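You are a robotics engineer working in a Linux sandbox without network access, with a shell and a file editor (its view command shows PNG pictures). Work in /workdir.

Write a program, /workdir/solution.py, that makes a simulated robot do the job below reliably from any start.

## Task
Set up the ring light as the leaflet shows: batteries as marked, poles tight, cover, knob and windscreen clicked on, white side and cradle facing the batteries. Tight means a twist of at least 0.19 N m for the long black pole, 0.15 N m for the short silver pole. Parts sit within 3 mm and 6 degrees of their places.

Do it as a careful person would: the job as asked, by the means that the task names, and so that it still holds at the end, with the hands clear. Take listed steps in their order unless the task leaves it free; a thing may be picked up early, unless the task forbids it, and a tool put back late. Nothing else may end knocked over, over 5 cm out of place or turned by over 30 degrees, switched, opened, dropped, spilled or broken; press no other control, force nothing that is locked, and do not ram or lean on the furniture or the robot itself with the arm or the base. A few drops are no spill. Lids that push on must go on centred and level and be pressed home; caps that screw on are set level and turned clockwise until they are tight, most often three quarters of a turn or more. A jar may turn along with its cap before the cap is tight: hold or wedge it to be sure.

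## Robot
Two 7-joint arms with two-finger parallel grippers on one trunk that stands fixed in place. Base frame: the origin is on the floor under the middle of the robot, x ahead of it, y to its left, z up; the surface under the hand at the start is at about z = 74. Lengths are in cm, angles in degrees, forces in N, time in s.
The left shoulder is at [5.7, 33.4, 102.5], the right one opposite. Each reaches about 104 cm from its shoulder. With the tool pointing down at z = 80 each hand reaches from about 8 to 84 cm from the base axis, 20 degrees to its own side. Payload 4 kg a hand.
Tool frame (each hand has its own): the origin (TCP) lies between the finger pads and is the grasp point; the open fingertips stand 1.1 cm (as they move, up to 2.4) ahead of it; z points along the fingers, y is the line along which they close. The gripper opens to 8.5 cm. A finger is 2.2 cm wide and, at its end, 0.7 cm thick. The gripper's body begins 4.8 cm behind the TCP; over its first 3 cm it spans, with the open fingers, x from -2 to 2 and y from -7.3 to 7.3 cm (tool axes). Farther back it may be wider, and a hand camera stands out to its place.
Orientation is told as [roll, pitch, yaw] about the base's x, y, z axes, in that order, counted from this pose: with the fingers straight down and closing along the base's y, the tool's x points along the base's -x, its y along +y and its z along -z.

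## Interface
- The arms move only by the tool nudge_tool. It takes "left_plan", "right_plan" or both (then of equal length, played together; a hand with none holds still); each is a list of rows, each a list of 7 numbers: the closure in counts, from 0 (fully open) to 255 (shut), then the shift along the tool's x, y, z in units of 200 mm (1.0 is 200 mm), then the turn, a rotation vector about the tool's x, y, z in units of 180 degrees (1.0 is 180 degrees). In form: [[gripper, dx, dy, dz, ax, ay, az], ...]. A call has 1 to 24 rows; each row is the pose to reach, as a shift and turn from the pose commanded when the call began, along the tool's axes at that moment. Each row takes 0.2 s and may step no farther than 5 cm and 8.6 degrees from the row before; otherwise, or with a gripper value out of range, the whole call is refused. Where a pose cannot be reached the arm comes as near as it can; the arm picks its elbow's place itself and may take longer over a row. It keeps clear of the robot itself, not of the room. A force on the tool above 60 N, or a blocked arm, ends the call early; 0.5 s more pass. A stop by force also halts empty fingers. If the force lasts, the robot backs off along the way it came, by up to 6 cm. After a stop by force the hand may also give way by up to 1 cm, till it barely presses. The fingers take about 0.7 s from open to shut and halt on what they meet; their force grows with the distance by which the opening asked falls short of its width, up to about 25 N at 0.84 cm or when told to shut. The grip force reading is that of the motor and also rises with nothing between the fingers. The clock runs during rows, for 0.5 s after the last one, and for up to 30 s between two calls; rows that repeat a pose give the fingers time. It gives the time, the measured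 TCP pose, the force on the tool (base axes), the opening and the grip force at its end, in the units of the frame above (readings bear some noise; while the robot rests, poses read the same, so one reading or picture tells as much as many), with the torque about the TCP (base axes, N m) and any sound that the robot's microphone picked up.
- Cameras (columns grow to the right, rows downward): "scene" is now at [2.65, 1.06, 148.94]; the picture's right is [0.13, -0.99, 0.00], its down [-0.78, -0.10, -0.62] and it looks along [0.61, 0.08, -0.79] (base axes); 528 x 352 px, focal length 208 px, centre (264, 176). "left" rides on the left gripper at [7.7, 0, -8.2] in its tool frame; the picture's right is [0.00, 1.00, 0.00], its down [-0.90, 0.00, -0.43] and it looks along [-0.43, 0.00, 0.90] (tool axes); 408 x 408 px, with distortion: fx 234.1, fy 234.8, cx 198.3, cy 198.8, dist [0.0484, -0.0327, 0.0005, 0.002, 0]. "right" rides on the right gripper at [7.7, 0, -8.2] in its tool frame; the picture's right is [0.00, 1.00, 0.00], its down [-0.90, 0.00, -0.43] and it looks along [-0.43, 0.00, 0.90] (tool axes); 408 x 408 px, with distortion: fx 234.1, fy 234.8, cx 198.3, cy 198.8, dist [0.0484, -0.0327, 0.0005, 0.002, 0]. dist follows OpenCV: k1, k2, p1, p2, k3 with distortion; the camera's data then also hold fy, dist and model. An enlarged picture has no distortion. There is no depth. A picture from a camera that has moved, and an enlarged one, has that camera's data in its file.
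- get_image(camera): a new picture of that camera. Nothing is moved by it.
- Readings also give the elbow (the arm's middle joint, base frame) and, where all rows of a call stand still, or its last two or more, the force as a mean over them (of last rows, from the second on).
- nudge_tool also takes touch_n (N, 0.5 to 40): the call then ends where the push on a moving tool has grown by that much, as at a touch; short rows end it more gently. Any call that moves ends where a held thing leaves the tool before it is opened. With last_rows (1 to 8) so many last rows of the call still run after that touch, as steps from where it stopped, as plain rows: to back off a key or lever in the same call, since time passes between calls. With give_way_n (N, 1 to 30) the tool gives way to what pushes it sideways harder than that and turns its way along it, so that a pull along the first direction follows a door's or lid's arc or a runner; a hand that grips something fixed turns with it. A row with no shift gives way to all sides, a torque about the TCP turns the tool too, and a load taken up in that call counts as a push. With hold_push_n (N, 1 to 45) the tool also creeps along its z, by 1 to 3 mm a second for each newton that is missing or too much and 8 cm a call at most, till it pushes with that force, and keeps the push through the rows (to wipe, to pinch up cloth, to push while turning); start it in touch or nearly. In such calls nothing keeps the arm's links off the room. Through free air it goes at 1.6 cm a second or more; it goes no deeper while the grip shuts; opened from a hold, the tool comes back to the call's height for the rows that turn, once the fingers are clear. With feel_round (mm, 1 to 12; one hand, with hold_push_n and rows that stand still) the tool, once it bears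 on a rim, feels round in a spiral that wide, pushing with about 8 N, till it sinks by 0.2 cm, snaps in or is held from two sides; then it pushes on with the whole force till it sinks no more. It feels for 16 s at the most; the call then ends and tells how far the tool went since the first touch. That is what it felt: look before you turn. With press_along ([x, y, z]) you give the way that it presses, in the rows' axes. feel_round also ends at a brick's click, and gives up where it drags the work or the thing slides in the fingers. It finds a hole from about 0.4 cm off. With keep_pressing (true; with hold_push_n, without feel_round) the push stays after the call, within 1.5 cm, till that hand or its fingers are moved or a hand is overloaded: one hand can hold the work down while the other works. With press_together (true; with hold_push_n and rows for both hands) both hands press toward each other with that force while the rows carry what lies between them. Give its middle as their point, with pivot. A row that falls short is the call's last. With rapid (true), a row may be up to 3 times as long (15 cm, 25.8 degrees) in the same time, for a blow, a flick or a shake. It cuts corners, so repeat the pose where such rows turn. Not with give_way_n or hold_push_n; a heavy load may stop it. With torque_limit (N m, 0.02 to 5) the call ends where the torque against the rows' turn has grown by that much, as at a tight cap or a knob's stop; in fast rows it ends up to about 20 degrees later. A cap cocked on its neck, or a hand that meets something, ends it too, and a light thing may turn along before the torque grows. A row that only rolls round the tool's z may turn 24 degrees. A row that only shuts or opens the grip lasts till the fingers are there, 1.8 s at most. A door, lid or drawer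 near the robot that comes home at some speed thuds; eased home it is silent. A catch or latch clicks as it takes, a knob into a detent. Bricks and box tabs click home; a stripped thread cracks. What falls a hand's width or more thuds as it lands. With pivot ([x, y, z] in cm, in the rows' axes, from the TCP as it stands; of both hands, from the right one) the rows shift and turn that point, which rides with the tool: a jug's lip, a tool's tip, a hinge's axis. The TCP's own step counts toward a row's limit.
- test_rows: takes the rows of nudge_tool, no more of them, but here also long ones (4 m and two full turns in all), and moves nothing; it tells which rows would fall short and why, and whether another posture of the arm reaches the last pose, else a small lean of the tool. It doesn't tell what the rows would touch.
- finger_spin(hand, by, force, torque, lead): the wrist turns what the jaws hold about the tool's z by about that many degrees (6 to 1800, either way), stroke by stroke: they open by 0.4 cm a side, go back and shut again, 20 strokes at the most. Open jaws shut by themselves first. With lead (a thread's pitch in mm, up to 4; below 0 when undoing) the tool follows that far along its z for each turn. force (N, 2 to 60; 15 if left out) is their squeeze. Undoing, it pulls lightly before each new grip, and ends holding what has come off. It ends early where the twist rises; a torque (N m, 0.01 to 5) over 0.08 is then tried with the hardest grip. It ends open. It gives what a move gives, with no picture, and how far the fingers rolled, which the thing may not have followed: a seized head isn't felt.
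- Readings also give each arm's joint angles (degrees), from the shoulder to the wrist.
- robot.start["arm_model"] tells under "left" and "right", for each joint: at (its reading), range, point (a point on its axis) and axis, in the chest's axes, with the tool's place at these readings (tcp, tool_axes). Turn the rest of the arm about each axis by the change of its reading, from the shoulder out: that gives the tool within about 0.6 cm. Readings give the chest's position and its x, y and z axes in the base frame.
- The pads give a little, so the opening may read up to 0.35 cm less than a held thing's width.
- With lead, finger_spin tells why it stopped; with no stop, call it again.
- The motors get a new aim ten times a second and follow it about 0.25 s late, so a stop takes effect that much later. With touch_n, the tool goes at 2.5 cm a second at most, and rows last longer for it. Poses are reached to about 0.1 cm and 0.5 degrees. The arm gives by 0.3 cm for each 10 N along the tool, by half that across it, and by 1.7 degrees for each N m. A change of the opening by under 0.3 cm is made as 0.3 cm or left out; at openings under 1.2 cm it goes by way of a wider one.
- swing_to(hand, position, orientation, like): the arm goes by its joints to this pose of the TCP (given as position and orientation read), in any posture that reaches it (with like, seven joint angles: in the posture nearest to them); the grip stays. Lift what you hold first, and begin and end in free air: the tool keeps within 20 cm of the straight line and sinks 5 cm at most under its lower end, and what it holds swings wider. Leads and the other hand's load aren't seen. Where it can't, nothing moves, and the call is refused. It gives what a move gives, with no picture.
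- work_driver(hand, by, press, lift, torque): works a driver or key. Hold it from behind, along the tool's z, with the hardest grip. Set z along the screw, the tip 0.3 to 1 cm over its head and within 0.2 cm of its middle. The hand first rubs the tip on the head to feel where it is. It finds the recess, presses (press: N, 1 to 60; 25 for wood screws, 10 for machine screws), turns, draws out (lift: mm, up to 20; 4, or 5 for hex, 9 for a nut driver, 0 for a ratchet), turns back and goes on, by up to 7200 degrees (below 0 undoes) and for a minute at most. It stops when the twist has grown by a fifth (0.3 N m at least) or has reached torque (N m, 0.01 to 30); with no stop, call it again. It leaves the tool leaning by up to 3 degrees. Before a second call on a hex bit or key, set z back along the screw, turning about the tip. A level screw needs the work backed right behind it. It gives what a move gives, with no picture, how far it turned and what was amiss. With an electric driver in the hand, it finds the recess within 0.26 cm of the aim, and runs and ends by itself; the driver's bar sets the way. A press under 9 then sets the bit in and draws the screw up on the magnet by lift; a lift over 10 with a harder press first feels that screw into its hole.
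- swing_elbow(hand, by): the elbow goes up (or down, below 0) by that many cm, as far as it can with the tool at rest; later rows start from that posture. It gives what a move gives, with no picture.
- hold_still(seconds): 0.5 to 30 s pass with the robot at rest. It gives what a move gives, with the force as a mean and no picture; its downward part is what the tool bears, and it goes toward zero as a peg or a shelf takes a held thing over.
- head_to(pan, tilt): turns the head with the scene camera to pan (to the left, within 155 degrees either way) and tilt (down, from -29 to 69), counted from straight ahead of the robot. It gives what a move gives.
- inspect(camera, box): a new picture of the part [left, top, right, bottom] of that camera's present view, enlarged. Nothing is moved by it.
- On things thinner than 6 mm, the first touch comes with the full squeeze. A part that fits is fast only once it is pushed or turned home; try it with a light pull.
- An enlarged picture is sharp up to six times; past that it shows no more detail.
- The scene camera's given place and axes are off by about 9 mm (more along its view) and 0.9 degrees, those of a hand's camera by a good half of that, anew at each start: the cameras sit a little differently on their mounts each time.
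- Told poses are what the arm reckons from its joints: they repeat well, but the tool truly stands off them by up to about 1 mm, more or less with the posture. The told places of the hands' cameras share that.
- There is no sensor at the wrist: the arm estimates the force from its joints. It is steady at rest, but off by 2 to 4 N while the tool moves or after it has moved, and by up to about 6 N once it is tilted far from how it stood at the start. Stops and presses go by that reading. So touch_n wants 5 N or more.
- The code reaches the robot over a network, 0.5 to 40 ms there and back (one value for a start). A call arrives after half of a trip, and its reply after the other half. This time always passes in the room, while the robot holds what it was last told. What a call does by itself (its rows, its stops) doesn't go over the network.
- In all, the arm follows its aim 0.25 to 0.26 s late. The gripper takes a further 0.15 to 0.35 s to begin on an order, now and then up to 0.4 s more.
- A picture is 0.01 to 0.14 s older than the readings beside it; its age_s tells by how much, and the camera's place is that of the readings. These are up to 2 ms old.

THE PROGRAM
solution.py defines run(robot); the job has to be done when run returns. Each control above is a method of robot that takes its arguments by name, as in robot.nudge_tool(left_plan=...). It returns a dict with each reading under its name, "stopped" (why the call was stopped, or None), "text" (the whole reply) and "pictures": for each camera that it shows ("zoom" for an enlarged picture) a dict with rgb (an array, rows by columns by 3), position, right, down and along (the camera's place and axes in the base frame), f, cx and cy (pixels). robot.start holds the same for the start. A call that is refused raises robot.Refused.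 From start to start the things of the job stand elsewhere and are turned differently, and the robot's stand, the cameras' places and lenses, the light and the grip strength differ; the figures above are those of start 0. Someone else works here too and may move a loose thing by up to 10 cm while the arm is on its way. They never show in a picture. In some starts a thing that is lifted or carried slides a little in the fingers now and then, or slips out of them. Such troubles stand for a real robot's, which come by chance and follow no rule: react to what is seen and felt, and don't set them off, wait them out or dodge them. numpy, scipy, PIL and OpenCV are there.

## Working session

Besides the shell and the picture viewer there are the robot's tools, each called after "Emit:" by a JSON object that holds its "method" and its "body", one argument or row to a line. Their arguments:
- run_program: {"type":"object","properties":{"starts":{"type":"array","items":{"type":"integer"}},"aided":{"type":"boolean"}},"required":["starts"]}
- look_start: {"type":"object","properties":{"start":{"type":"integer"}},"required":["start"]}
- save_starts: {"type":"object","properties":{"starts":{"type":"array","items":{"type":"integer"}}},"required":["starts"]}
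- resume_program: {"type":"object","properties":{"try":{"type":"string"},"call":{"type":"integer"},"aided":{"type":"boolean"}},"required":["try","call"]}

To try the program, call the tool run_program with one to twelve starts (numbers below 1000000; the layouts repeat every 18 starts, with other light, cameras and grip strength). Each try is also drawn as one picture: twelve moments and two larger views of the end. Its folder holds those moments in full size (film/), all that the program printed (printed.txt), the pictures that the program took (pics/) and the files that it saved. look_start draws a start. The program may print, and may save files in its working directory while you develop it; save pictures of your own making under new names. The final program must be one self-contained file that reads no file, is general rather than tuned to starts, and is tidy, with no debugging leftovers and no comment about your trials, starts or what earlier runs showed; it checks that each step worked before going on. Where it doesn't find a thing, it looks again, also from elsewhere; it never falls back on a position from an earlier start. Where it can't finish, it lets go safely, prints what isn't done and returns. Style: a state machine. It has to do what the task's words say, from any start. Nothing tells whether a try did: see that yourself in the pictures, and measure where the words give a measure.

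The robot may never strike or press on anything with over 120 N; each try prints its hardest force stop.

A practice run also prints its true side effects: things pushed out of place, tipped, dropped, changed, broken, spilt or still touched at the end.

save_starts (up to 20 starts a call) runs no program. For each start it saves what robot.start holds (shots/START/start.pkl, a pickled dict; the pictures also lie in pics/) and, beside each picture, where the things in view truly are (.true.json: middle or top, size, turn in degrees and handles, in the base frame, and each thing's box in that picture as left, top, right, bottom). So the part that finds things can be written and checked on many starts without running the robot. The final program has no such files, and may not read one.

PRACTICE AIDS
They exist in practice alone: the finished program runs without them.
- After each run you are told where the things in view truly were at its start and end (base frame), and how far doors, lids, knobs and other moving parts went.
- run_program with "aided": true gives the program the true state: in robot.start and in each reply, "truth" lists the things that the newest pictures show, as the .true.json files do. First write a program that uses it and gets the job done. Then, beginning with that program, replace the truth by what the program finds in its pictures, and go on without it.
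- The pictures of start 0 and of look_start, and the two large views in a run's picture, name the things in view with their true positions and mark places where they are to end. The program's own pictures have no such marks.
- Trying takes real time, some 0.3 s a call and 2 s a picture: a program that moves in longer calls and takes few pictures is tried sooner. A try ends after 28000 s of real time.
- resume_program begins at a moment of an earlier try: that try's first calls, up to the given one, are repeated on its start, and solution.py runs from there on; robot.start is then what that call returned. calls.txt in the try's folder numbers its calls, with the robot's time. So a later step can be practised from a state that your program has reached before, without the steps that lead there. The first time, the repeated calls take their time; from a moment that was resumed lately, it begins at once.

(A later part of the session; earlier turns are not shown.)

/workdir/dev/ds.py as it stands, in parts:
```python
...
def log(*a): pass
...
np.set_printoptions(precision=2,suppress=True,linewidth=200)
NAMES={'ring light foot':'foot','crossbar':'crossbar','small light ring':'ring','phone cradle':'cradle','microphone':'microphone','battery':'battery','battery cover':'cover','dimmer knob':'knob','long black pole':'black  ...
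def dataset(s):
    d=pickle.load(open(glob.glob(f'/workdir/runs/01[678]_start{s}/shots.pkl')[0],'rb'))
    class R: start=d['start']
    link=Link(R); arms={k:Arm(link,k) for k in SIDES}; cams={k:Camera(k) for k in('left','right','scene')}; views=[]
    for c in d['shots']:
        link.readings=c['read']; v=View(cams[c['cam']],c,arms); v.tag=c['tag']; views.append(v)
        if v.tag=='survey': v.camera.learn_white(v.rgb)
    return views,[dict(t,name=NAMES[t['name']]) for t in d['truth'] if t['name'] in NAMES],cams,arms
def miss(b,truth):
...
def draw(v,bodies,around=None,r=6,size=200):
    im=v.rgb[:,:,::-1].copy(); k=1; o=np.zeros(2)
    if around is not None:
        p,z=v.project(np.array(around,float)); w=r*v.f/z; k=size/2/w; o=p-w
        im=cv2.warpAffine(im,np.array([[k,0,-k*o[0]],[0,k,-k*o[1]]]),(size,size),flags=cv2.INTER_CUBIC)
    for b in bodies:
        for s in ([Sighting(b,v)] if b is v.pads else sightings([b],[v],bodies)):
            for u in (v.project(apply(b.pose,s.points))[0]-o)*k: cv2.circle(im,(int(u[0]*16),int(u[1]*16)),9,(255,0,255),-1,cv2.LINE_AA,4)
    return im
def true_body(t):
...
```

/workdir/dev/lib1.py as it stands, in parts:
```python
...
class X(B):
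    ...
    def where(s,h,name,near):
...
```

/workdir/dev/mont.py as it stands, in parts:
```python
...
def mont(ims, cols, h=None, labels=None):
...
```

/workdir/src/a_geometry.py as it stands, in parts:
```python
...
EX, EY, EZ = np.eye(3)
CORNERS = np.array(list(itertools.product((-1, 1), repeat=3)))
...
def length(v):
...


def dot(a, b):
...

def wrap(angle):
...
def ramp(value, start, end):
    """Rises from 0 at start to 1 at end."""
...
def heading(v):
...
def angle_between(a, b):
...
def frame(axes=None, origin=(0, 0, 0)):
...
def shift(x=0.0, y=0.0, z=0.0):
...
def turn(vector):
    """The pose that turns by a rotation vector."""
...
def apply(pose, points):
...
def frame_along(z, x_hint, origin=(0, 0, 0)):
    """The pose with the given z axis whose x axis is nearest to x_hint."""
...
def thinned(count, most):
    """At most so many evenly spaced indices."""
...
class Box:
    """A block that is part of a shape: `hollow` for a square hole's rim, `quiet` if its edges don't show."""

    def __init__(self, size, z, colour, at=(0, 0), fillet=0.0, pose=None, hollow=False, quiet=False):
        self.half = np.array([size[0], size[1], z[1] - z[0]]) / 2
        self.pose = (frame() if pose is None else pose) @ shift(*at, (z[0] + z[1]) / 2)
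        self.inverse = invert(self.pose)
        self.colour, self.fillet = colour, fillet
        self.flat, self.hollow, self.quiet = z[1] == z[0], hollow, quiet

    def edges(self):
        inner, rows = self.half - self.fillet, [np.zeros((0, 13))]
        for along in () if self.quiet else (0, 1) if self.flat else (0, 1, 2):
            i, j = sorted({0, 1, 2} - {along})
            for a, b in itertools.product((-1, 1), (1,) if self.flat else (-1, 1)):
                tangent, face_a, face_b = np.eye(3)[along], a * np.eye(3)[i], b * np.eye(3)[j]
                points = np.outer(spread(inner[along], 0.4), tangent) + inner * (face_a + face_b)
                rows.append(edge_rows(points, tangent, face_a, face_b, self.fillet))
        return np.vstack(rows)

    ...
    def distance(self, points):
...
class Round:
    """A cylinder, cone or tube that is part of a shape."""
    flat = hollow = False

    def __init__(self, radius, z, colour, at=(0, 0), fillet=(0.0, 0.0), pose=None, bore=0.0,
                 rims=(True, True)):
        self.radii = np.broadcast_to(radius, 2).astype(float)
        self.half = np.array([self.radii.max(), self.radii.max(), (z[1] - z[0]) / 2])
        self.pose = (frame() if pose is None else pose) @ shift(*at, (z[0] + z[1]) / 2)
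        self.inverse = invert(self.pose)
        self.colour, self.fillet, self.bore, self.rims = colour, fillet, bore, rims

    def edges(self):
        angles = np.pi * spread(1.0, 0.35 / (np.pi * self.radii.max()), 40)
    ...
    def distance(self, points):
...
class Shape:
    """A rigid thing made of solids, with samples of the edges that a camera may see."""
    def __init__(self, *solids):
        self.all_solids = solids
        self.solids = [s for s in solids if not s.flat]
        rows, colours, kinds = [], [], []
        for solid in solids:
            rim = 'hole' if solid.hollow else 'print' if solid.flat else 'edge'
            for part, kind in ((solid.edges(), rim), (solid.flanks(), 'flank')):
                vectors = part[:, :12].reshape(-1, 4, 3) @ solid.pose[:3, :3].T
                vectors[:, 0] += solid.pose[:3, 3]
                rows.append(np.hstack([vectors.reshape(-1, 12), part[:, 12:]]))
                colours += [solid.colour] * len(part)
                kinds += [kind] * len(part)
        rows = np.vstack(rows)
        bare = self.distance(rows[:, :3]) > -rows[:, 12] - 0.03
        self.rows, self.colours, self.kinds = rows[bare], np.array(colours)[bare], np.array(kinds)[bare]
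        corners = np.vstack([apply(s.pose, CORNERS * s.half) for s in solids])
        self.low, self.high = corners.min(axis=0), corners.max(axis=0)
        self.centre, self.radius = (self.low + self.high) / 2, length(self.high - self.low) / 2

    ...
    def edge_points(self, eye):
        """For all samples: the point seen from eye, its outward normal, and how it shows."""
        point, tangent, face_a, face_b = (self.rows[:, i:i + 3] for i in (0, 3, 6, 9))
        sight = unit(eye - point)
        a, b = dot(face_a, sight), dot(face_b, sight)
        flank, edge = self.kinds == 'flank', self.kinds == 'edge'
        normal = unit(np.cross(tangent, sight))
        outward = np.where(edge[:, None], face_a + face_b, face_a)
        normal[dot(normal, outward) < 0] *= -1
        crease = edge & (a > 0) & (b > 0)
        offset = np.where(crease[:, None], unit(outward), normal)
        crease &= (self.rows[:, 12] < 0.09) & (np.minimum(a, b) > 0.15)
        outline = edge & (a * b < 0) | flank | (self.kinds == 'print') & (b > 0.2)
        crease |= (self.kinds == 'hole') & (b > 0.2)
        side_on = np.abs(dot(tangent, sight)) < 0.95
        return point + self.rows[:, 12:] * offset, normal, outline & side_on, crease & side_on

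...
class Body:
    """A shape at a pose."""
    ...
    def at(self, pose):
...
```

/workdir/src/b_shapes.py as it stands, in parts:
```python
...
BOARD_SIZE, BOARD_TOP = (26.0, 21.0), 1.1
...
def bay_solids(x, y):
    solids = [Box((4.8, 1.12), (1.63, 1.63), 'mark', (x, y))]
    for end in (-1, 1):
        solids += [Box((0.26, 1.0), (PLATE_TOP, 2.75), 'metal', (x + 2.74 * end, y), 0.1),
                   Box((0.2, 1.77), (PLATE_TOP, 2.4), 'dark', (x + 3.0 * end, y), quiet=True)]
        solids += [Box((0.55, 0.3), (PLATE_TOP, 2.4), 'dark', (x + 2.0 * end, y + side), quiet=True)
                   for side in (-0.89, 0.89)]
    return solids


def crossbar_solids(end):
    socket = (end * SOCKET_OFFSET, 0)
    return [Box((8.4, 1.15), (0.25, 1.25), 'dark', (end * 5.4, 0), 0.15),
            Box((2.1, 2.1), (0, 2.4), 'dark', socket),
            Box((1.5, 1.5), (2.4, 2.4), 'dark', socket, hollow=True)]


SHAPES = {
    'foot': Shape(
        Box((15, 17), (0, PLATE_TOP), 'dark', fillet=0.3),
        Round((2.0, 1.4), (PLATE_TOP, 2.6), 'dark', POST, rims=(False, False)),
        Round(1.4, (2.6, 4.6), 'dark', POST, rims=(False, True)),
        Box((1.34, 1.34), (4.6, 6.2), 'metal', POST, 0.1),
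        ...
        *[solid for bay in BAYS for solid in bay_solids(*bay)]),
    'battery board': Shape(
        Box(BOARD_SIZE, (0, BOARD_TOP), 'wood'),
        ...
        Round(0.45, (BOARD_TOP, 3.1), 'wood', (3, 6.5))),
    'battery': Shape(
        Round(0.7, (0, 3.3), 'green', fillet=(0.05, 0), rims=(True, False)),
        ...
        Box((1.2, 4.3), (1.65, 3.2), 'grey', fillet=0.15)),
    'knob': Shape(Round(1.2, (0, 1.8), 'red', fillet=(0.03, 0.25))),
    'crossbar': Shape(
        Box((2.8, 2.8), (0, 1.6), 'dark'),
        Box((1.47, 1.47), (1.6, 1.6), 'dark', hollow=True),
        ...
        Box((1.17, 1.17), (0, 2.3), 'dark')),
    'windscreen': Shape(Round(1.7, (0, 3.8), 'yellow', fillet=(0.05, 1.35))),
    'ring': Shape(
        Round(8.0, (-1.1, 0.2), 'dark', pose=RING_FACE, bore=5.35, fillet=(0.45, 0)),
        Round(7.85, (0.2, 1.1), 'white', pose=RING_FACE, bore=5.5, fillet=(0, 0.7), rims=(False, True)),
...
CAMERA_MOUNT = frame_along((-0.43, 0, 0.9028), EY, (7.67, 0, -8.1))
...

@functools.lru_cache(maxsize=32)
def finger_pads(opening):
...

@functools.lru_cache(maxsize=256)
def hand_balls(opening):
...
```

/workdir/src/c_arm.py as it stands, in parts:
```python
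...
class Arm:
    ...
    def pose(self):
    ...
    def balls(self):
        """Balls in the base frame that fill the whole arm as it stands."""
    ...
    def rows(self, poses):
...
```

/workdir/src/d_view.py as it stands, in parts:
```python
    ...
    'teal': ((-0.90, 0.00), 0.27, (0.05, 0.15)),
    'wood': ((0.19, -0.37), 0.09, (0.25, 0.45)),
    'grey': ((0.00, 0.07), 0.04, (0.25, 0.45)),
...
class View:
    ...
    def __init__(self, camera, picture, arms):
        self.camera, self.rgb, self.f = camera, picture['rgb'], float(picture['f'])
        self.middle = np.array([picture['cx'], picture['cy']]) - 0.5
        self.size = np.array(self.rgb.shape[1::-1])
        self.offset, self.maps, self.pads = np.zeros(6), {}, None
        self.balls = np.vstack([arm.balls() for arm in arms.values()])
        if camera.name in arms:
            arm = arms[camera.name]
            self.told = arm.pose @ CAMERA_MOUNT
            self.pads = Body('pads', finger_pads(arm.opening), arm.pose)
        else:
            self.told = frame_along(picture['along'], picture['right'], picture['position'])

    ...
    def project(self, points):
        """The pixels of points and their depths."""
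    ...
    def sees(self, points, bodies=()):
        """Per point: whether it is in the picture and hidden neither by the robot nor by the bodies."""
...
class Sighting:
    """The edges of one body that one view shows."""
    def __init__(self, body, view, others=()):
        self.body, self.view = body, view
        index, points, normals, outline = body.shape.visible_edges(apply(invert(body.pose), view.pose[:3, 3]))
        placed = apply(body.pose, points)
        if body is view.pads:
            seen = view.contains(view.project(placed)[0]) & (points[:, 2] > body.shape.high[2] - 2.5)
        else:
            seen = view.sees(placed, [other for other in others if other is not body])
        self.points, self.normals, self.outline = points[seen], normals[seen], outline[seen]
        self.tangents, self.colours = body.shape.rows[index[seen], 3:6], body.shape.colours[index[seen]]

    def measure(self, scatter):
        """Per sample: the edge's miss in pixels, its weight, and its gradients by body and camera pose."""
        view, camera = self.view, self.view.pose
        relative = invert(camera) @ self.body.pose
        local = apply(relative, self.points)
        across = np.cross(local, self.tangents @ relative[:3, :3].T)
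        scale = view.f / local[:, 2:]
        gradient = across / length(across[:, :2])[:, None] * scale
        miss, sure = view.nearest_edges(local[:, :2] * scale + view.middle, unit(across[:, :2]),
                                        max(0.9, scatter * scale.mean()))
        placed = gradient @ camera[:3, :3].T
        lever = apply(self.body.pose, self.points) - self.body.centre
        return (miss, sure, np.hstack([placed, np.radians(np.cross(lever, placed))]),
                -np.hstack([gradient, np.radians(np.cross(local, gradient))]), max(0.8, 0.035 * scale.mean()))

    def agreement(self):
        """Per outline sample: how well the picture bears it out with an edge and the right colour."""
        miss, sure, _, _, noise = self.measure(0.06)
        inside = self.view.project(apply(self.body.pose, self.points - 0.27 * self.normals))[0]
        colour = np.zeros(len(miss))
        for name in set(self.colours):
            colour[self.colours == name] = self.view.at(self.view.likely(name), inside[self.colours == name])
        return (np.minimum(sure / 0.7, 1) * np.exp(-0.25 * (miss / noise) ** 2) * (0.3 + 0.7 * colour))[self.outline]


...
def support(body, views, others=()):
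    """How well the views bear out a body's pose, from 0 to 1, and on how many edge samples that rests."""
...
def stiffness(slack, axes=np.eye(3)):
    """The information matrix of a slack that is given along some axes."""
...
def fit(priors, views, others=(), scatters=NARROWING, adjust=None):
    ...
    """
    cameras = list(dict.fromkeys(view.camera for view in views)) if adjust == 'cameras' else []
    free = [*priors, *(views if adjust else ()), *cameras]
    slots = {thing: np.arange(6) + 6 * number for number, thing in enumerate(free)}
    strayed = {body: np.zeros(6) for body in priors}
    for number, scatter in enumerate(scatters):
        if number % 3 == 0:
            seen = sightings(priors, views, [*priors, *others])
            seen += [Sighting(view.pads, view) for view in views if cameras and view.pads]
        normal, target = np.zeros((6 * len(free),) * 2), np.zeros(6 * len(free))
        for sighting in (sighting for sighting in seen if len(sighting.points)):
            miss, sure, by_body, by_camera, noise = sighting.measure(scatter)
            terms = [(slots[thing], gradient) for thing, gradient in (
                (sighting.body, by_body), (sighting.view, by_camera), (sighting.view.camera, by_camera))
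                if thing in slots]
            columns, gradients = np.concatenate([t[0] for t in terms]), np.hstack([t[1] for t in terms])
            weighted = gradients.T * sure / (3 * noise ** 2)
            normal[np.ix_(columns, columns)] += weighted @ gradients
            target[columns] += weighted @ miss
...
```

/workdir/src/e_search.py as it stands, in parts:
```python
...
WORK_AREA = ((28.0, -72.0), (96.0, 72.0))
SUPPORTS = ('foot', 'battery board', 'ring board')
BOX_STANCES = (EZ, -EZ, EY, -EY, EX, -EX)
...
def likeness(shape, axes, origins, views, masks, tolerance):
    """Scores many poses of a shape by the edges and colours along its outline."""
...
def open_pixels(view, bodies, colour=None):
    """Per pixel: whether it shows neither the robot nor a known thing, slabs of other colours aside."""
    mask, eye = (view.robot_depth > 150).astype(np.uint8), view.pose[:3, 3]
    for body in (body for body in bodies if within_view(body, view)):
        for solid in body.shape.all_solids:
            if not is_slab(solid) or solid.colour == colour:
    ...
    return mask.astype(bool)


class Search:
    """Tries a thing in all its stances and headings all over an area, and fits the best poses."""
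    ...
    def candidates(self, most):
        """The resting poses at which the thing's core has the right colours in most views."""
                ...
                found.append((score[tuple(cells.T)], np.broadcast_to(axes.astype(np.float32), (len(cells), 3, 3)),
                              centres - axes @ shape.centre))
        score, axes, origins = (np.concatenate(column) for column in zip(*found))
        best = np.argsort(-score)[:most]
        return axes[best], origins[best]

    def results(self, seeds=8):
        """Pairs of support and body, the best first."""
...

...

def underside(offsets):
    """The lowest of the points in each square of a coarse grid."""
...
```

View /workdir/v/a.png

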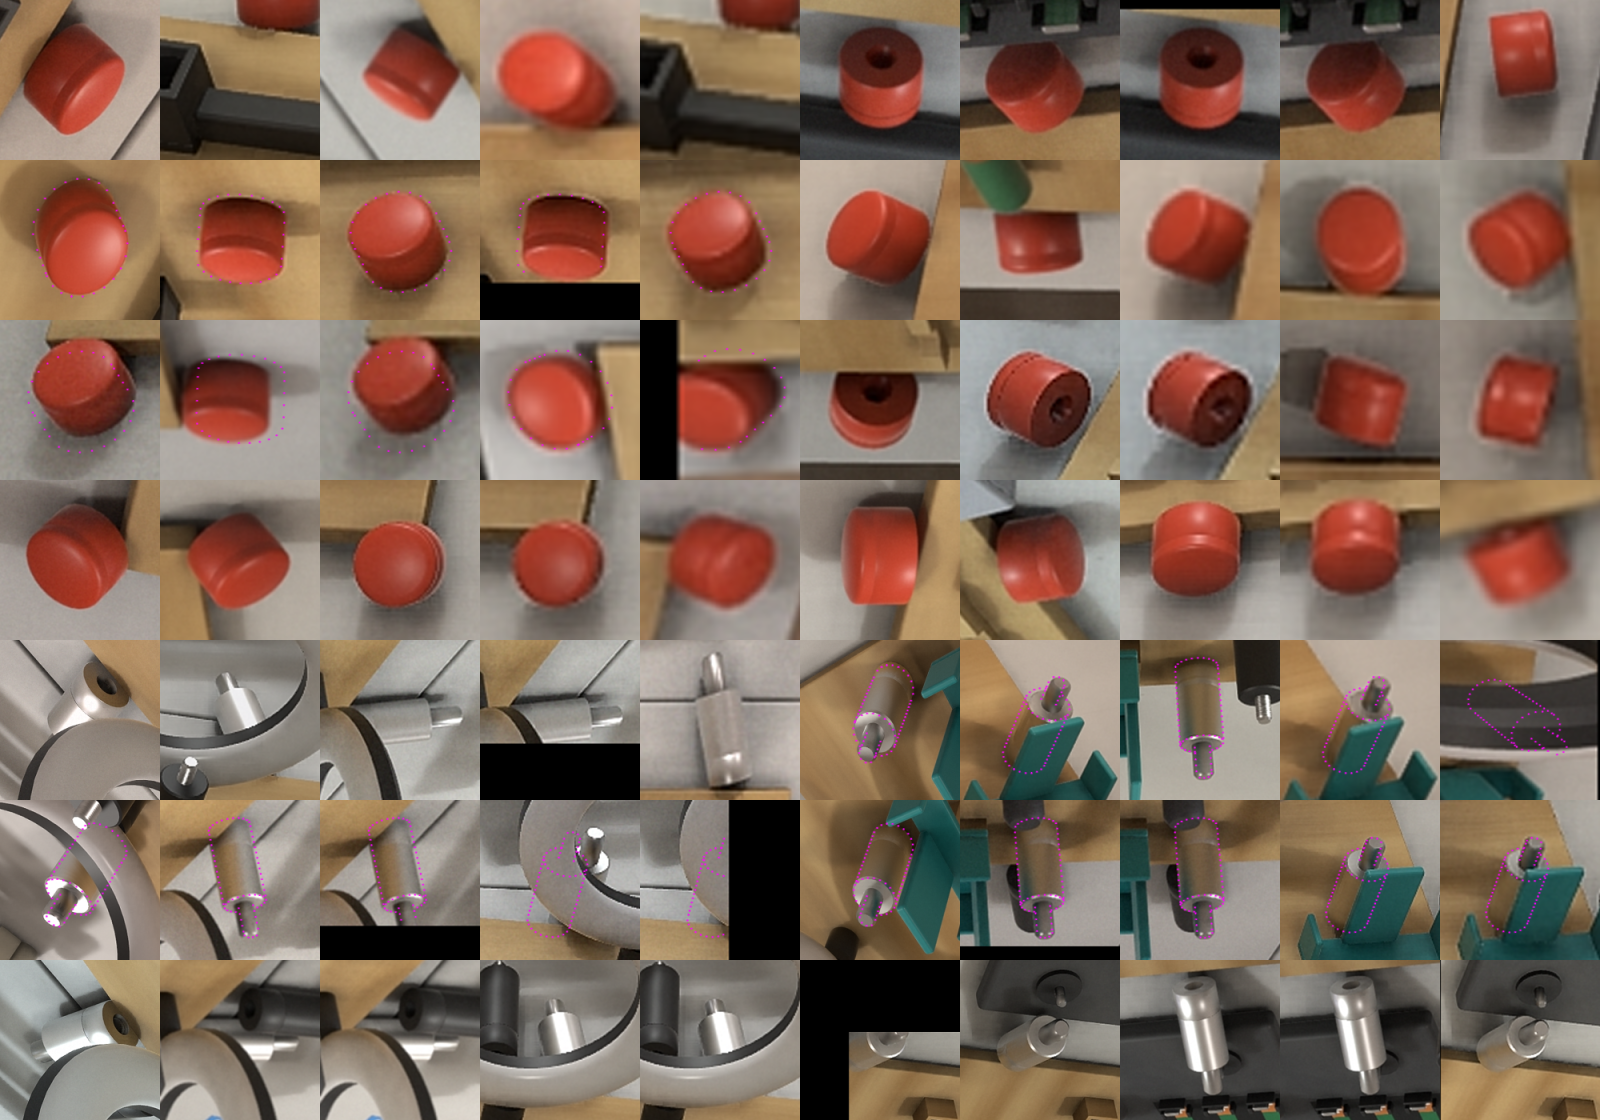

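```bash
cd /workdir && python - <<'E'
import re
def sub(f,a,b):
    s=open(f).read(); assert s.count(a)==1,(f,a,s.count(a)); open(f,'w').write(s.replace(a,b))
open('dev/ed.py','w').write('''def sub(f,a,b):
    f='/workdir/src/'+[x for x in __import__('os').listdir('/workdir/src') if x.startswith(f+'_')][0]
    s=open(f).read(); assert s.count(a)==1,(f,a,s.count(a)); open(f,'w').write(s.replace(a,b))
def cut(f,a,b,new):
    f='/workdir/src/'+[x for x in __import__('os').listdir('/workdir/src') if x.startswith(f+'_')][0]
    s=open(f).read(); assert s.count(a)==1,(f,a,s.count(a)); i=s.index(a); j=s.index(b,i+1) if b else len(s); open(f,'w').write(s[:i]+new+s[j:])
''')
exec(open('dev/ed.py').read())
sub('a','''    """A cylinder, cone or tube that is part of a shape."""
    flat = hollow = False
''','''    """A cylinder, cone or tube that is part of a shape; one of no height is the mouth of a hole."""
''')
sub('a','''        self.colour, self.fillet, self.bore, self.rims = colour, fillet, bore, rims
''','''        self.colour, self.fillet, self.bore, self.rims = colour, fillet, bore, rims
        self.kind = 'mouth' if z[0] == z[1] else 'edge'
''')
sub('a','''        self.colour, self.fillet = colour, fillet
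        self.flat, self.hollow, self.quiet = z[1] == z[0], hollow, quiet
''','''        self.colour, self.fillet, self.kind = colour, fillet, kind
''')
sub('a','''    """A block that is part of a shape: `hollow` for a square hole's rim, `quiet` if its edges don't show."""

    def __init__(self, size, z, colour, at=(0, 0), fillet=0.0, pose=None, hollow=False, quiet=False):''',
'''    """A block that is part of a shape, 'quiet' if its edges don't show; a 'hole' or 'print' has no height."""

    def __init__(self, size, z, colour, at=(0, 0), fillet=0.0, kind='edge'):''')
sub('a','''        self.half = np.array([size[0], size[1], z[1] - z[0]]) / 2
        self.pose = (frame() if pose is None else pose) @ shift(*at, (z[0] + z[1]) / 2)''','''        self.half = np.array([size[0], size[1], z[1] - z[0]]) / 2
        self.pose = shift(*at, (z[0] + z[1]) / 2)''')
sub('a','''        inner, rows = self.half - self.fillet, [np.zeros((0, 13))]
        for along in () if self.quiet else (0, 1) if self.flat else (0, 1, 2):''','''        inner, rows, flat = self.half - self.fillet, [np.zeros((0, 13))], self.half[2] == 0
        for along in () if self.kind == 'quiet' else (0, 1) if flat else (0, 1, 2):''')
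sub('a','(1,) if self.flat else','(1,) if flat else')
sub('a','''[s for s in solids if not s.flat]''','[solid for solid in solids if solid.half[2] > 0]')
sub('a','''            rim = 'hole' if solid.hollow else 'print' if solid.flat else 'edge'
            for part, kind in ((solid.edges(), rim),''','''            for part, kind in ((solid.edges(), solid.kind),''')
sub('a','''        corners = np.vstack([apply(s.pose, CORNERS * s.half) for s in solids])
''','''        balls = self.rows[self.distance(self.rows[:, :3]) < 0.05 - self.rows[:, 12]][:, [0, 1, 2, 12]]
        self.balls = balls[thinned(len(balls), 160)]
        corners = np.vstack([apply(solid.pose, CORNERS * solid.half) for solid in solids])
''')
sub('a','''        outline = edge & (a * b < 0) | flank | (self.kinds == 'print') & (b > 0.2)
''','''        outline = edge & (a * b < 0) | flank | np.isin(self.kinds, ('print', 'mouth')) & (b > 0.2)
''')
s=open('src/b_shapes.py').read()
s=s.replace("quiet=True","kind='quiet'").replace("hollow=True","kind='hole'").replace("'mark', (x, y))","'any', (x, y), kind='print')")
s=s.replace("""    'knob': Shape(Round(1.2, (0, 1.8), 'red', fillet=(0.03, 0.25))),""","""    'knob': Shape(
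        Round(1.2, (0, 1.8), 'red', fillet=(0.03, 0.25)),
        Round(0.42, (0, 0), 'any', rims=(True, False))),""")
s=s.replace("""    'windscreen': Shape(Round(1.7, (0, 3.8), 'yellow', fillet=(0.05, 1.35))),""","""    'windscreen': Shape(
        Round(1.7, (0, 3.8), 'yellow', fillet=(0.05, 1.35)),
        Round(1.12, (0, 0), 'any', rims=(True, False))),""")
open('src/b_shapes.py','w').write(s)
cut('b','@functools.lru_cache(maxsize=32)','@functools.lru_cache(maxsize=256)','')
sub('d','''        self.offset, self.maps, self.pads = np.zeros(6), {}, None''','''        self.offset, self.maps = np.zeros(6), {}''')
sub('d','''            arm = arms[camera.name]
            self.told = arm.pose @ CAMERA_MOUNT
            self.pads = Body('pads', finger_pads(arm.opening), arm.pose)
''','''            self.told = arms[camera.name].pose @ CAMERA_MOUNT
''')
cut('d','''        placed = apply(body.pose, points)
        if body is view.pads''','''    def measure''','''        seen = view.sees(apply(body.pose, points), [other for other in others if other is not body])
        self.points, self.normals, self.outline = points[seen], normals[seen], outline[seen]
        self.tangents, self.colours = body.shape.rows[index[seen], 3:6], body.shape.colours[index[seen]]
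        self.votes = self.outline * np.where(body.shape.kinds[index[seen]] == 'mouth', 3, 1)

''')
sub('d','''self.points, self.normals, self.outline = points[seen], normals[seen], outline[seen]''','self.points, self.normals = points[seen], normals[seen]')
sub('d','self.votes = self.outline *','self.votes = outline[seen] *')
sub('d','''        return (np.minimum(sure / 0.7, 1) * np.exp(-0.25 * (miss / noise) ** 2) * (0.3 + 0.7 * colour))[self.outline]''','''        edge = np.minimum(sure / 0.7, 1) * np.exp(-0.25 * (miss / noise) ** 2)
        return np.repeat(edge * (0.3 + 0.7 * colour), self.votes)''')
sub('d','''            seen += [Sighting(view.pads, view) for view in views if cameras and view.pads]
''','')
sub('d','for sighting in (sighting for sighting in seen if len(sighting.points)):','for sighting in seen:')
sub('e','''mask, eye = (view.robot_depth > 150).astype(np.uint8), view.pose[:3, 3]''','mask = (view.robot_depth > 150).astype(np.uint8)')
sub('e','''                              centres - axes @ shape.centre))
        score, axes, origins = (np.concatenate(column) for column in zip(*found))
        best = np.argsort(-score)[:most]
        return axes[best], origins[best]
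''','''                              centres - axes @ shape.centre, np.full(len(cells), number - len(level))))
        score, *poses = (np.concatenate(column) for column in zip(*found))
        return [column[np.argsort(-score)[:most]] for column in poses]
''')
cut('e','    def results(','def underside','''    def seeds(self):
        """Differing poses, the likeliest first, and for each whether the thing rests level in it."""
        axes, origins, stance = self.candidates(60000 if self.shape.solids[0].colour == 'metal' else 12000)
        score = likeness(self.shape, axes, origins, self.views, self.masks, 0.6 * self.cell)
        centres = origins + axes @ self.shape.centre
        while score.max(initial=0) > 0.12:
            best = score.argmax()
            yield frame_along(axes[best][:, 2], axes[best][:, 0], origins[best]), stance[best] < 0
            alike = dot(axes[:, :, 2], axes[best, :, 2]) if self.name in ROUND_STANCES else \\
                (np.einsum('nij,ij->n', axes, axes[best]) - 1) / 2
            near = length(centres - centres[best])
            score[near < 2.5] *= np.where(stance == stance[best], 0.8, 0.97)[near < 2.5]
            score[(near < 1.4) & (alike > 0.85) & (stance == stance[best])] = 0

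    def fitted(self, pose, level, scatters=NARROWING):
        body = Body(self.name, self.shape, pose)
        fit({body: stiffness(LEVEL if level else FREE)}, self.views, self.known, scatters)
        return self.credit(body) * (1 if level else 0.93), body

    def credit(self, body):
        """A body's support, less where it would float, sink into something or lie far from the rest."""
        points, radii = apply(body.pose, body.shape.balls[:, :3]), body.shape.balls[:, 3]
        gap = (np.min([points[:, 2] - self.table] + [other.distance(points) for other in self.known], axis=0)
               - radii).min()
        away = min((other.distance(body.centre) for other in self.known if other.name in SUPPORTS), default=0)
        return (support(body, self.views, self.known)[0] * ramp(abs(gap), 1.0, 0.25)
                * (1 - 0.3 * ramp(away - body.shape.radius, 4, 14)))

    def results(self, count=8):
        """Pairs of credit and body, the best first."""
        found = ranked(self.fitted(*seed) for seed in itertools.islice(self.seeds(), count))
        if self.name not in SUPPORTS:
            found += [self.fitted(body.pose, False, NARROWING[1:]) for _, body in found[:3]]
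        return ranked(found)


def ranked(pairs):
    return sorted(pairs, key=lambda pair: -pair[0])


''')
E
sed -i 's/(\[Sighting(b,v)\] if b is v.pads else sightings(\[b\],\[v\],bodies))/sightings([b],[v],bodies)/' dev/ds.py
cat > dev/t1.py <<'E'
exec(open('/workdir/dev/ds.py').read())
for s in map(int,sys.argv[1:]):
    allv,truth,cams,arms=dataset(s); views=[v for v in allv if v.tag=='survey']; known=[]; print('== start',s); out=[]
    for name in('foot','battery board','ring board','ring','cradle','crossbar','cover','windscreen','knob','battery','battery','battery','black pole','microphone','silver pole'):
        t=time.time(); res=Search(name,views,known,74.0).results(); t1=time.time()-t
        if not res: print(name,'none'); continue
        b=res[0][1]; known.append(b); out.append((res,t1))
        if name in SUPPORTS:
            fit({k:stiffness(LEVEL) for k in known},views,scatters=(.7,.6,.5,.4)+NARROWING,adjust='cameras')
    fit({k:stiffness(LEVEL) for k in known[:3]},views,known[3:],adjust='cameras')
    for b,(res,t1) in zip(known,out):
        name=b.name; e,tr=miss(b,truth); wrong=[r[0] for r in res if length(miss(r[1],truth)[0])>2.5]; tilt=angle_between(b.pose[:3,2],EZ)
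        other=[r[0] for r in res if length(r[1].centre-b.centre)<2.5 and angle_between(r[1].pose[:3,2],b.pose[:3,2])>25]
        print('%-14s %.1fs sup %.2f/%.2f n%d'%(name,t1,res[0][0],*support(b,views,known)),e,'yaw %.0f/%.0f tilt %.0f/%d'%(heading(b.pose[:,2 if name=='battery' else 0]),tr['yaw'],tilt,tr['tilt']),'wrong',np.array(wrong[:1]),'other',np.array(other[:1]),'BAD' if length(e)>.3 or name!='battery' and abs(tilt-tr['tilt'])>8 else 'CLOSE' if max(wrong[:1]+other[:1]+[0])>.9*res[0][0] else '')
    pickle.dump([(b.name,b.pose) for b in known],open(f'/workdir/v/layout{s%18}.pkl','wb'))
E
(python dev/t1.py 18 19 20 21 22 23 24 25 26 > v/t1a.txt 2>&1 & python dev/t1.py 27 28 29 30 31 32 33 34 35 > v/t1b.txt 2>&1; wait); cat v/t1a.txt v/t1b.txt | grep -E "==|BAD|CLOSE|none|Error" | cut -c1-150
```

```text
== start 18
ring           6.0s sup 0.28/0.30 n315 [  8.96 -25.55  -2.4 ] yaw -30/-74 tilt 90/0 wrong [0.28] other [] BAD
== start 19
ring           8.4s sup 0.26/0.25 n872 [ 0.25  1.84 -0.02] yaw -92/-89 tilt 0/0 wrong [0.24] other [] BAD
silver pole    3.5s sup 0.48/0.48 n505 [16.   45.79 -3.37] yaw -172/34 tilt 90/0 wrong [0.48] other [] BAD
== start 20
ring           8.1s sup 0.29/0.29 n1062 [19.02  4.08 -9.29] yaw -90/-93 tilt 90/0 wrong [0.29] other [] BAD
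knob           1.5s sup 0.54/0.53 n424 [ 0.06 -0.01 -0.01] yaw -64/16 tilt 90/90 wrong [] other [0.48] CLOSE
battery        1.3s sup 0.41/0.41 n409 [-0.01  0.12 -0.37] yaw 4/3 tilt 90/2 wrong [] other [0.26] BAD
black pole     2.4s sup 0.28/0.32 n419 [-3.91 74.82 -0.04] yaw 95/84 tilt 90/90 wrong [0.28] other [] BAD
silver pole    3.7s sup 0.44/0.47 n727 [30.63 27.64 -3.35] yaw -94/-5 tilt 90/0 wrong [0.44] other [] BAD
== start 21
ring           7.0s sup 0.28/0.30 n412 [ 9.82 81.02 -9.1 ] yaw -51/-81 tilt 92/0 wrong [0.28] other [] BAD
== start 22
battery board  1.9s sup 0.37/0.42 n1270 [0.03 0.05 0.12] yaw 90/-90 tilt 0/0 wrong [0.37] other [] CLOSE
ring           6.3s sup 0.23/0.23 n814 [-0.11 -2.86  0.04] yaw -86/-92 tilt 0/0 wrong [0.23] other [] BAD
== start 23
ring           6.7s sup 0.24/0.20 n675 [ 6.1  68.39 -8.24] yaw 148/-92 tilt 90/0 wrong [0.24] other [] BAD
== start 24
ring           6.6s sup 0.28/0.27 n784 [ 0.92 -2.81  0.02] yaw -86/-89 tilt 0/0 wrong [0.28] other [] BAD
knob           0.9s sup 0.64/0.69 n290 [ 0.03  0.08 -0.09] yaw -19/69 tilt 38/35 wrong [] other [0.58] CLOSE
silver pole    4.9s sup 0.55/0.55 n488 [ 5.52 58.85 -0.04] yaw 103/106 tilt 90/90 wrong [0.55] other [] BAD
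== start 25
ring           6.0s sup 0.25/0.25 n1283 [10.6   5.4  -9.29] yaw -124/-82 tilt 90/0 wrong [0.25] other [] BAD
microphone     4.1s sup 0.39/0.40 n830 [-14.23  22.26   1.27] yaw 179/103 tilt 90/97 wrong [0.39] other [0.35] BAD
silver pole    3.2s sup 0.50/0.53 n552 [20.39 63.11 -3.35] yaw -49/122 tilt 94/0 wrong [0.5] other [] BAD
== start 26
ring           5.2s sup 0.32/0.33 n310 [  8.32 -12.01  -2.4 ] yaw 51/-93 tilt 90/0 wrong [0.32] other [] BAD
knob           1.1s sup 0.58/0.58 n285 [-0.01  0.05 -0.  ] yaw 5/66 tilt 0/0 wrong [] other [0.53] CLOSE
== start 27
ring           6.8s sup 0.23/0.23 n840 [ 6.03 -2.09 -1.09] yaw 101/-90 tilt 0/0 wrong [0.23] other [] BAD
black pole     1.9s sup 0.30/0.31 n722 [ 0.37 15.85  0.18] yaw -9/172 tilt 3/0 wrong [0.3] other [] BAD
microphone     3.8s sup 0.37/0.39 n402 [ 5.05 55.87 -3.16] yaw 35/156 tilt 90/0 wrong [0.37] other [] BAD
== start 28
ring           8.5s sup 0.28/0.27 n988 [16.56 -4.36 -9.29] yaw 76/-90 tilt 90/0 wrong [0.28] other [] BAD
black pole     2.2s sup 0.25/0.27 n462 [-4.31  3.42  1.37] yaw -70/83 tilt 69/91 wrong [0.25] other [0.11] BAD
== start 29
ring           5.8s sup 0.23/0.25 n660 [ 0.02 -2.86  0.02] yaw -93/-93 tilt 4/0 wrong [0.23] other [] BAD
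knob           0.9s sup 0.60/0.65 n205 [0.04 0.1  0.02] yaw -78/-22 tilt 37/32 wrong [] other [0.58] CLOSE
silver pole    3.7s sup 0.56/0.57 n470 [ 7.45 51.67 -2.27] yaw -80/-167 tilt 90/0 wrong [0.56] other [] BAD
== start 30
ring           6.3s sup 0.22/0.18 n940 [ 0.32 66.17 -8.17] yaw 165/-77 tilt 90/0 wrong [0.22] other [] BAD
crossbar       3.4s sup 0.26/0.65 n1160 [0.03 0.02 0.03] yaw 87/87 tilt 0/0 wrong [0.1] other [0.25] CLOSE
black pole     2.7s sup 0.78/0.84 n658 [0.04 0.   0.02] yaw -68/46 tilt 74/74 wrong [] other [0.74] CLOSE
== start 31
ring           5.5s sup 0.25/0.25 n922 [-17.64 -21.46  -9.28] yaw 168/-83 tilt 90/0 wrong [0.25] other [] BAD
black pole     2.2s sup 0.08/0.33 n738 [ 2.77 42.38  0.9 ] yaw -92/-18 tilt 90/90 wrong [0.08] other [] BAD
== start 32
ring           5.7s sup 0.23/0.23 n951 [ 0.64 -2.95  0.  ] yaw 83/-95 tilt 0/0 wrong [0.23] other [] BAD
knob           1.5s sup 0.54/0.56 n268 [ 0.09  0.18 -0.03] yaw -1/-160 tilt 0/0 wrong [0.23] other [0.52] CLOSE
== start 33
ring           5.6s sup 0.22/0.21 n886 [ 2.77 62.98 -8.13] yaw -143/-83 tilt 90/0 wrong [0.22] other [0.21] BAD
crossbar       3.2s sup 0.23/0.24 n1109 [ -3.73 -72.83  -0.1 ] yaw 108/86 tilt 90/0 wrong [0.23] other [] BAD
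black pole     1.8s sup 0.30/0.32 n526 [ 1.73 67.9   1.11] yaw -90/16 tilt 90/90 wrong [0.3] other [] BAD
silver pole    3.2s sup 0.44/0.51 n468 [23.74  1.61 -3.35] yaw -72/-10 tilt 90/0 wrong [0.44] other [] BAD
== start 34
ring           5.6s sup 0.24/0.24 n839 [14.02 -8.29 -9.3 ] yaw 18/-91 tilt 90/0 wrong [0.24] other [] BAD
knob           1.4s sup 0.64/0.68 n241 [0.05 0.03 0.05] yaw 169/-111 tilt 11/0 wrong [] other [0.58] BAD
microphone     4.7s sup 0.32/0.41 n974 [-20.3   33.73   1.59] yaw 61/-83 tilt 90/90 wrong [0.32] other [] BAD
== start 35
ring           5.9s sup 0.29/0.29 n780 [ 6.96 -1.06 -1.09] yaw -85/-96 tilt 0/0 wrong [0.29] other [] BAD
knob           0.9s sup 0.60/0.59 n308 [ 0.04  0.02 -0.01] yaw -166/-75 tilt 90/90 wrong [] other [0.54] CLOSE
black pole     2.1s sup 0.22/0.32 n298 [-21.53  87.44  -0.05] yaw -172/-100 tilt 90/90 wrong [0.22] other [] BAD
silver pole    3.3s sup 0.49/0.49 n485 [ 2.85 63.34 -0.06] yaw -166/-90 tilt 90/90 wrong [0.49] other [] BAD
```

```bash
cd /workdir && cat >> dev/ds.py <<'E'
def calibrated(s):
    allv,truth,cams,arms=dataset(s); views=[v for v in allv if v.tag in('survey','foot')]
    known=[true_body(t) for t in truth if t['name'] in SUPPORTS]
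    for r in range(2): fit({k:stiffness((1,1,.005,.01,.01,5)) for k in known},views,scatters=(.7,.6,.5,.4)*(1-r)+NARROWING,adjust='cameras')
    return allv,[v for v in allv if v.tag=='survey'],truth,known
E
cat > dev/t4.py <<'E'
exec(open('/workdir/dev/ds.py').read())
ims=[]
for s in range(18,36):
    allv,views,truth,known=calibrated(s); row=[]
    for b in known[1:]:
        for cam in('left','right','scene'):
            c=[]
            for v in views:
                if v.camera.name!=cam: continue
                P=apply(b.pose,[(x,y,1.1) for x in np.linspace(-12.5,12.5,12) for y in np.linspace(-10,10,12)]); P=P[v.sees(P)]
                c+=list(v.at((v.tone**2-6)/v.camera.white,v.project(P)[0]))
            if len(c)>50:
                c=np.array(c); row.append(np.median(np.log(c[:,[0,2]]/c[:,1:2]),axis=0))
            else: row.append(np.zeros(2))
    print(s,*row)
    if s in(22,32):
        for v in views[2:6]: ims.append(draw(v,known,known[1].centre,17,400))
cv2.imwrite('v/a.png',mont(ims,4))
E
python dev/t4.py
```

```text
18 [ 0.18 -0.34] [ 0.18 -0.33] [ 0.17 -0.32] [ 0.2  -0.36] [ 0.18 -0.33] [ 0.17 -0.32]
19 [ 0.19 -0.34] [ 0.18 -0.34] [ 0.18 -0.32] [ 0.17 -0.32] [ 0.17 -0.32] [ 0.17 -0.32]
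20 [ 0.18 -0.34] [ 0.18 -0.34] [ 0.17 -0.32] [ 0.17 -0.33] [ 0.17 -0.32] [ 0.18 -0.33]
21 [ 0.16 -0.32] [ 0.17 -0.34] [ 0.16 -0.31] [ 0.16 -0.31] [ 0.16 -0.31] [ 0.16 -0.31]
22 [ 0.18 -0.35] [ 0.17 -0.32] [ 0.18 -0.33] [ 0.17 -0.33] [ 0.17 -0.32] [ 0.17 -0.32]
23 [ 0.17 -0.33] [ 0.16 -0.31] [ 0.18 -0.32] [ 0.18 -0.34] [ 0.18 -0.32] [ 0.18 -0.3 ]
24 [ 0.18 -0.35] [ 0.18 -0.33] [ 0.17 -0.3 ] [ 0.16 -0.32] [ 0.17 -0.33] [ 0.16 -0.3 ]
25 [ 0.18 -0.35] [ 0.18 -0.33] [ 0.19 -0.34] [ 0.17 -0.33] [ 0.18 -0.31] [ 0.17 -0.31]
26 [ 0.17 -0.31] [ 0.17 -0.32] [ 0.16 -0.3 ] [ 0.18 -0.33] [ 0.19 -0.34] [ 0.18 -0.31]
27 [ 0.18 -0.33] [ 0.17 -0.35] [ 0.18 -0.33] [ 0.19 -0.35] [ 0.17 -0.34] [ 0.18 -0.32]
28 [ 0.18 -0.33] [ 0.17 -0.3 ] [ 0.17 -0.31] [ 0.19 -0.35] [ 0.18 -0.32] [ 0.18 -0.32]
29 [ 0.18 -0.34] [ 0.16 -0.32] [ 0.17 -0.31] [ 0.16 -0.31] [ 0.15 -0.31] [ 0.16 -0.29]
30 [ 0.2  -0.34] [ 0.18 -0.32] [ 0.18 -0.3 ] [ 0.19 -0.34] [ 0.17 -0.33] [ 0.17 -0.32]
31 [ 0.18 -0.35] [ 0.17 -0.33] [ 0.18 -0.32] [ 0.17 -0.32] [ 0.17 -0.32] [ 0.16 -0.3 ]
32 [ 0.18 -0.32] [ 0.18 -0.32] [ 0.17 -0.29] [ 0.18 -0.33] [ 0.18 -0.34] [ 0.18 -0.33]
33 [ 0.19 -0.34] [ 0.17 -0.32] [ 0.18 -0.31] [ 0.19 -0.34] [ 0.16 -0.32] [ 0.17 -0.32]
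34 [ 0.18 -0.34] [ 0.17 -0.33] [ 0.17 -0.32] [ 0.17 -0.32] [ 0.17 -0.31] [ 0.16 -0.29]
35 [ 0.18 -0.34] [ 0.18 -0.33] [ 0.18 -0.31] [ 0.16 -0.32] [ 0.17 -0.32] [ 0.17 -0.31]
```

View /workdir/v/a.png

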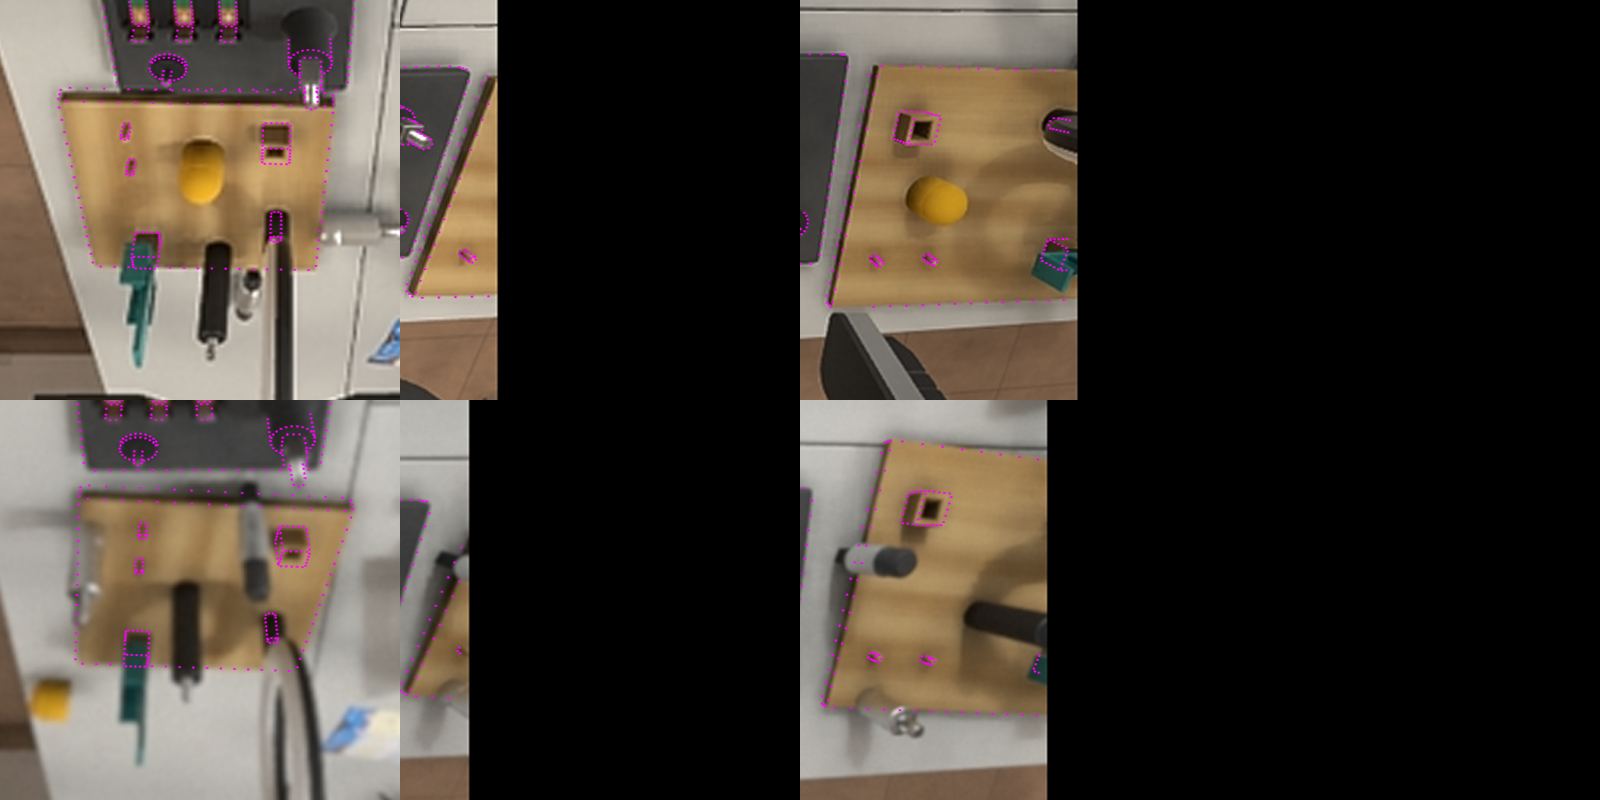

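```bash
cd /workdir && python - <<'E'
exec(open('dev/ed.py').read())
cut('b',"    'battery board': Shape(","    'battery': Shape(","""    'board': Shape(Box(BOARD_SIZE, (0, BOARD_TOP), 'wood')),
    'racks': Shape(*[Box((9.8, 0.6), (BOARD_TOP, 1.9), 'wood', (-6.3, y)) for y in (-8.35, -4.73)]),
    'holders': Shape(
        *[Box((2.1, 2.1), (BOARD_TOP, 3.1), 'wood', at) for at in ((-9.6, 6.2), (7.5, -5.0))],
        *[Round(0.3, (BOARD_TOP, 2.1), 'wood', (x, -5.5)) for x in (-10, -5)],
        Round(0.45, (BOARD_TOP, 3.1), 'wood', (3, 6.5))),
""")
sub('d',"'wood': ((0.19, -0.37), 0.09, (0.25, 0.45)),","'wood': ((0.175, -0.33), 0.09, (0.15, 0.35)),")
sub('e',"SUPPORTS = ('foot', 'battery board', 'ring board')","SUPPORTS = ('foot', 'board')")
s=open('dev/ds.py').read()
s=s.replace("'battery parts board':'battery board','ring parts board':'ring board'","'battery parts board':'board','ring parts board':'board'")
s=s.replace("[dict(t,name=NAMES[t['name']]) for","[dict(t,name=NAMES[t['name']],full=t['name'],centre=t['centre'][:2]+[74.55] if 'board' in t['name'] else t['centre']) for")
open('dev/ds.py','w').write(s)
s=open('dev/t1.py').read()
s=s.replace("'battery board','ring board'","'board','board'")
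s=s.replace("    pickle.dump(","""    for name in('racks','holders'):
        o=ranked((support(b,views,known)[0],b) for b in[Body(name,SHAPES[name],k.pose@turn(a*EZ)) for k in known[1:3] for a in(0,180)]); known.append(o[0][1])
        t=[t for t in truth if t['full'].startswith('battery parts' if name=='racks' else 'ring parts')][0]
        print(name,np.array([x[0] for x in o]),'BAD' if length(o[0][1].pose[:2,3]-t['centre'][:2])>1 or abs(wrap(heading(o[0][1].pose[:,0])-t['yaw']))>5 else 'CLOSE' if o[1][0]>.7*o[0][0] else '')
    pickle.dump(""")
open('dev/t1.py','w').write(s)
E
cat > dev/t1.sh <<'E'
cd /workdir; (python dev/t1.py 18 19 20 21 22 23 24 25 26 > v/t1a.txt 2>&1 & python dev/t1.py 27 28 29 30 31 32 33 34 35 > v/t1b.txt 2>&1; wait); cat v/t1a.txt v/t1b.txt | grep -E "==|BAD|CLOSE|none|Error" | cut -c1-150 | awk '/^==/{s=$3;next}{print s,$0}'
E
bash dev/t1.sh
```

```text
18 silver pole    4.2s sup 0.61/0.61 n543 [-0.13  0.13 -0.03] yaw -169/-72 tilt 90/90 wrong [0.45] other [0.56] CLOSE
18 holders [0.35 0.25 0.25 0.17] CLOSE
20 knob           2.2s sup 0.54/0.54 n423 [ 0.06 -0.03 -0.01] yaw -62/16 tilt 90/90 wrong [] other [0.49] CLOSE
20 battery        1.7s sup 0.41/0.41 n410 [ 0.    0.1  -0.37] yaw 4/3 tilt 90/2 wrong [] other [0.26] BAD
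20 black pole     2.9s sup 0.80/0.80 n533 [-0.09 -0.09 -0.06] yaw -5/84 tilt 90/90 wrong [0.49] other [0.74] CLOSE
20 silver pole    4.8s sup 0.40/0.45 n591 [29.51 60.72 -3.38] yaw -171/-5 tilt 90/0 wrong [0.4] other [] BAD
21 holders [0.39 0.3  0.23 0.23] CLOSE
22 battery        1.9s sup 0.49/0.49 n395 [-0.04  0.24 -0.33] yaw 1/0 tilt 90/2 wrong [] other [0.36] BAD
23 holders [0.38 0.28 0.22 0.18] CLOSE
24 silver pole    3.8s sup 0.51/0.51 n559 [-20.97  63.08   1.04] yaw 106/106 tilt 90/90 wrong [0.51] other [] BAD
25 silver pole    4.3s sup 0.49/0.49 n539 [20.39 63.7  -3.36] yaw 12/122 tilt 90/0 wrong [0.49] other [] BAD
25 holders [0.37 0.28 0.21 0.21] CLOSE
26 ring           6.1s sup 0.46/0.49 n370 [ 0.12 -0.68 -0.25] yaw -92/-93 tilt 1/0 wrong [0.34] other [] BAD
27 battery        1.4s sup 0.51/0.50 n392 [-0.04  0.07 -0.29] yaw 1/0 tilt 90/2 wrong [] other [0.34] BAD
28 black pole     2.0s sup 0.83/0.83 n412 [-0.04 -0.13  0.05] yaw -4/83 tilt 90/91 wrong [0.] other [0.79] CLOSE
28 holders [0.39 0.29 0.22 0.22] CLOSE
29 knob           1.3s sup 0.60/0.64 n205 [0.04 0.09 0.04] yaw -80/-22 tilt 37/32 wrong [] other [0.56] CLOSE
29 silver pole    4.1s sup 0.59/0.59 n493 [ 7.55 49.31 -2.26] yaw -85/-167 tilt 90/0 wrong [0.59] other [] BAD
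30 knob           1.0s sup 0.58/0.58 n180 [-0.02 -0.05 -0.01] yaw -138/-18 tilt 90/88 wrong [] other [0.53] CLOSE
30 black pole     3.0s sup 0.78/0.84 n654 [ 0.06 -0.    0.02] yaw -93/46 tilt 74/74 wrong [] other [0.74] CLOSE
33 knob           1.1s sup 0.62/0.67 n278 [-0.06  0.03  0.  ] yaw -12/-93 tilt 40/32 wrong [] other [0.53] BAD
33 black pole     2.1s sup 0.79/0.85 n403 [ 0.02 -0.05 -0.03] yaw -72/16 tilt 90/90 wrong [0.21] other [0.73] CLOSE
35 black pole     3.2s sup 0.86/0.86 n357 [ 0.07 -0.16 -0.03] yaw -8/-100 tilt 90/90 wrong [0.51] other [0.79] CLOSE
35 silver pole    5.9s sup 0.49/0.49 n485 [ 2.85 63.31 -0.06] yaw -166/-90 tilt 90/90 wrong [0.49] other [0.48] BAD
```

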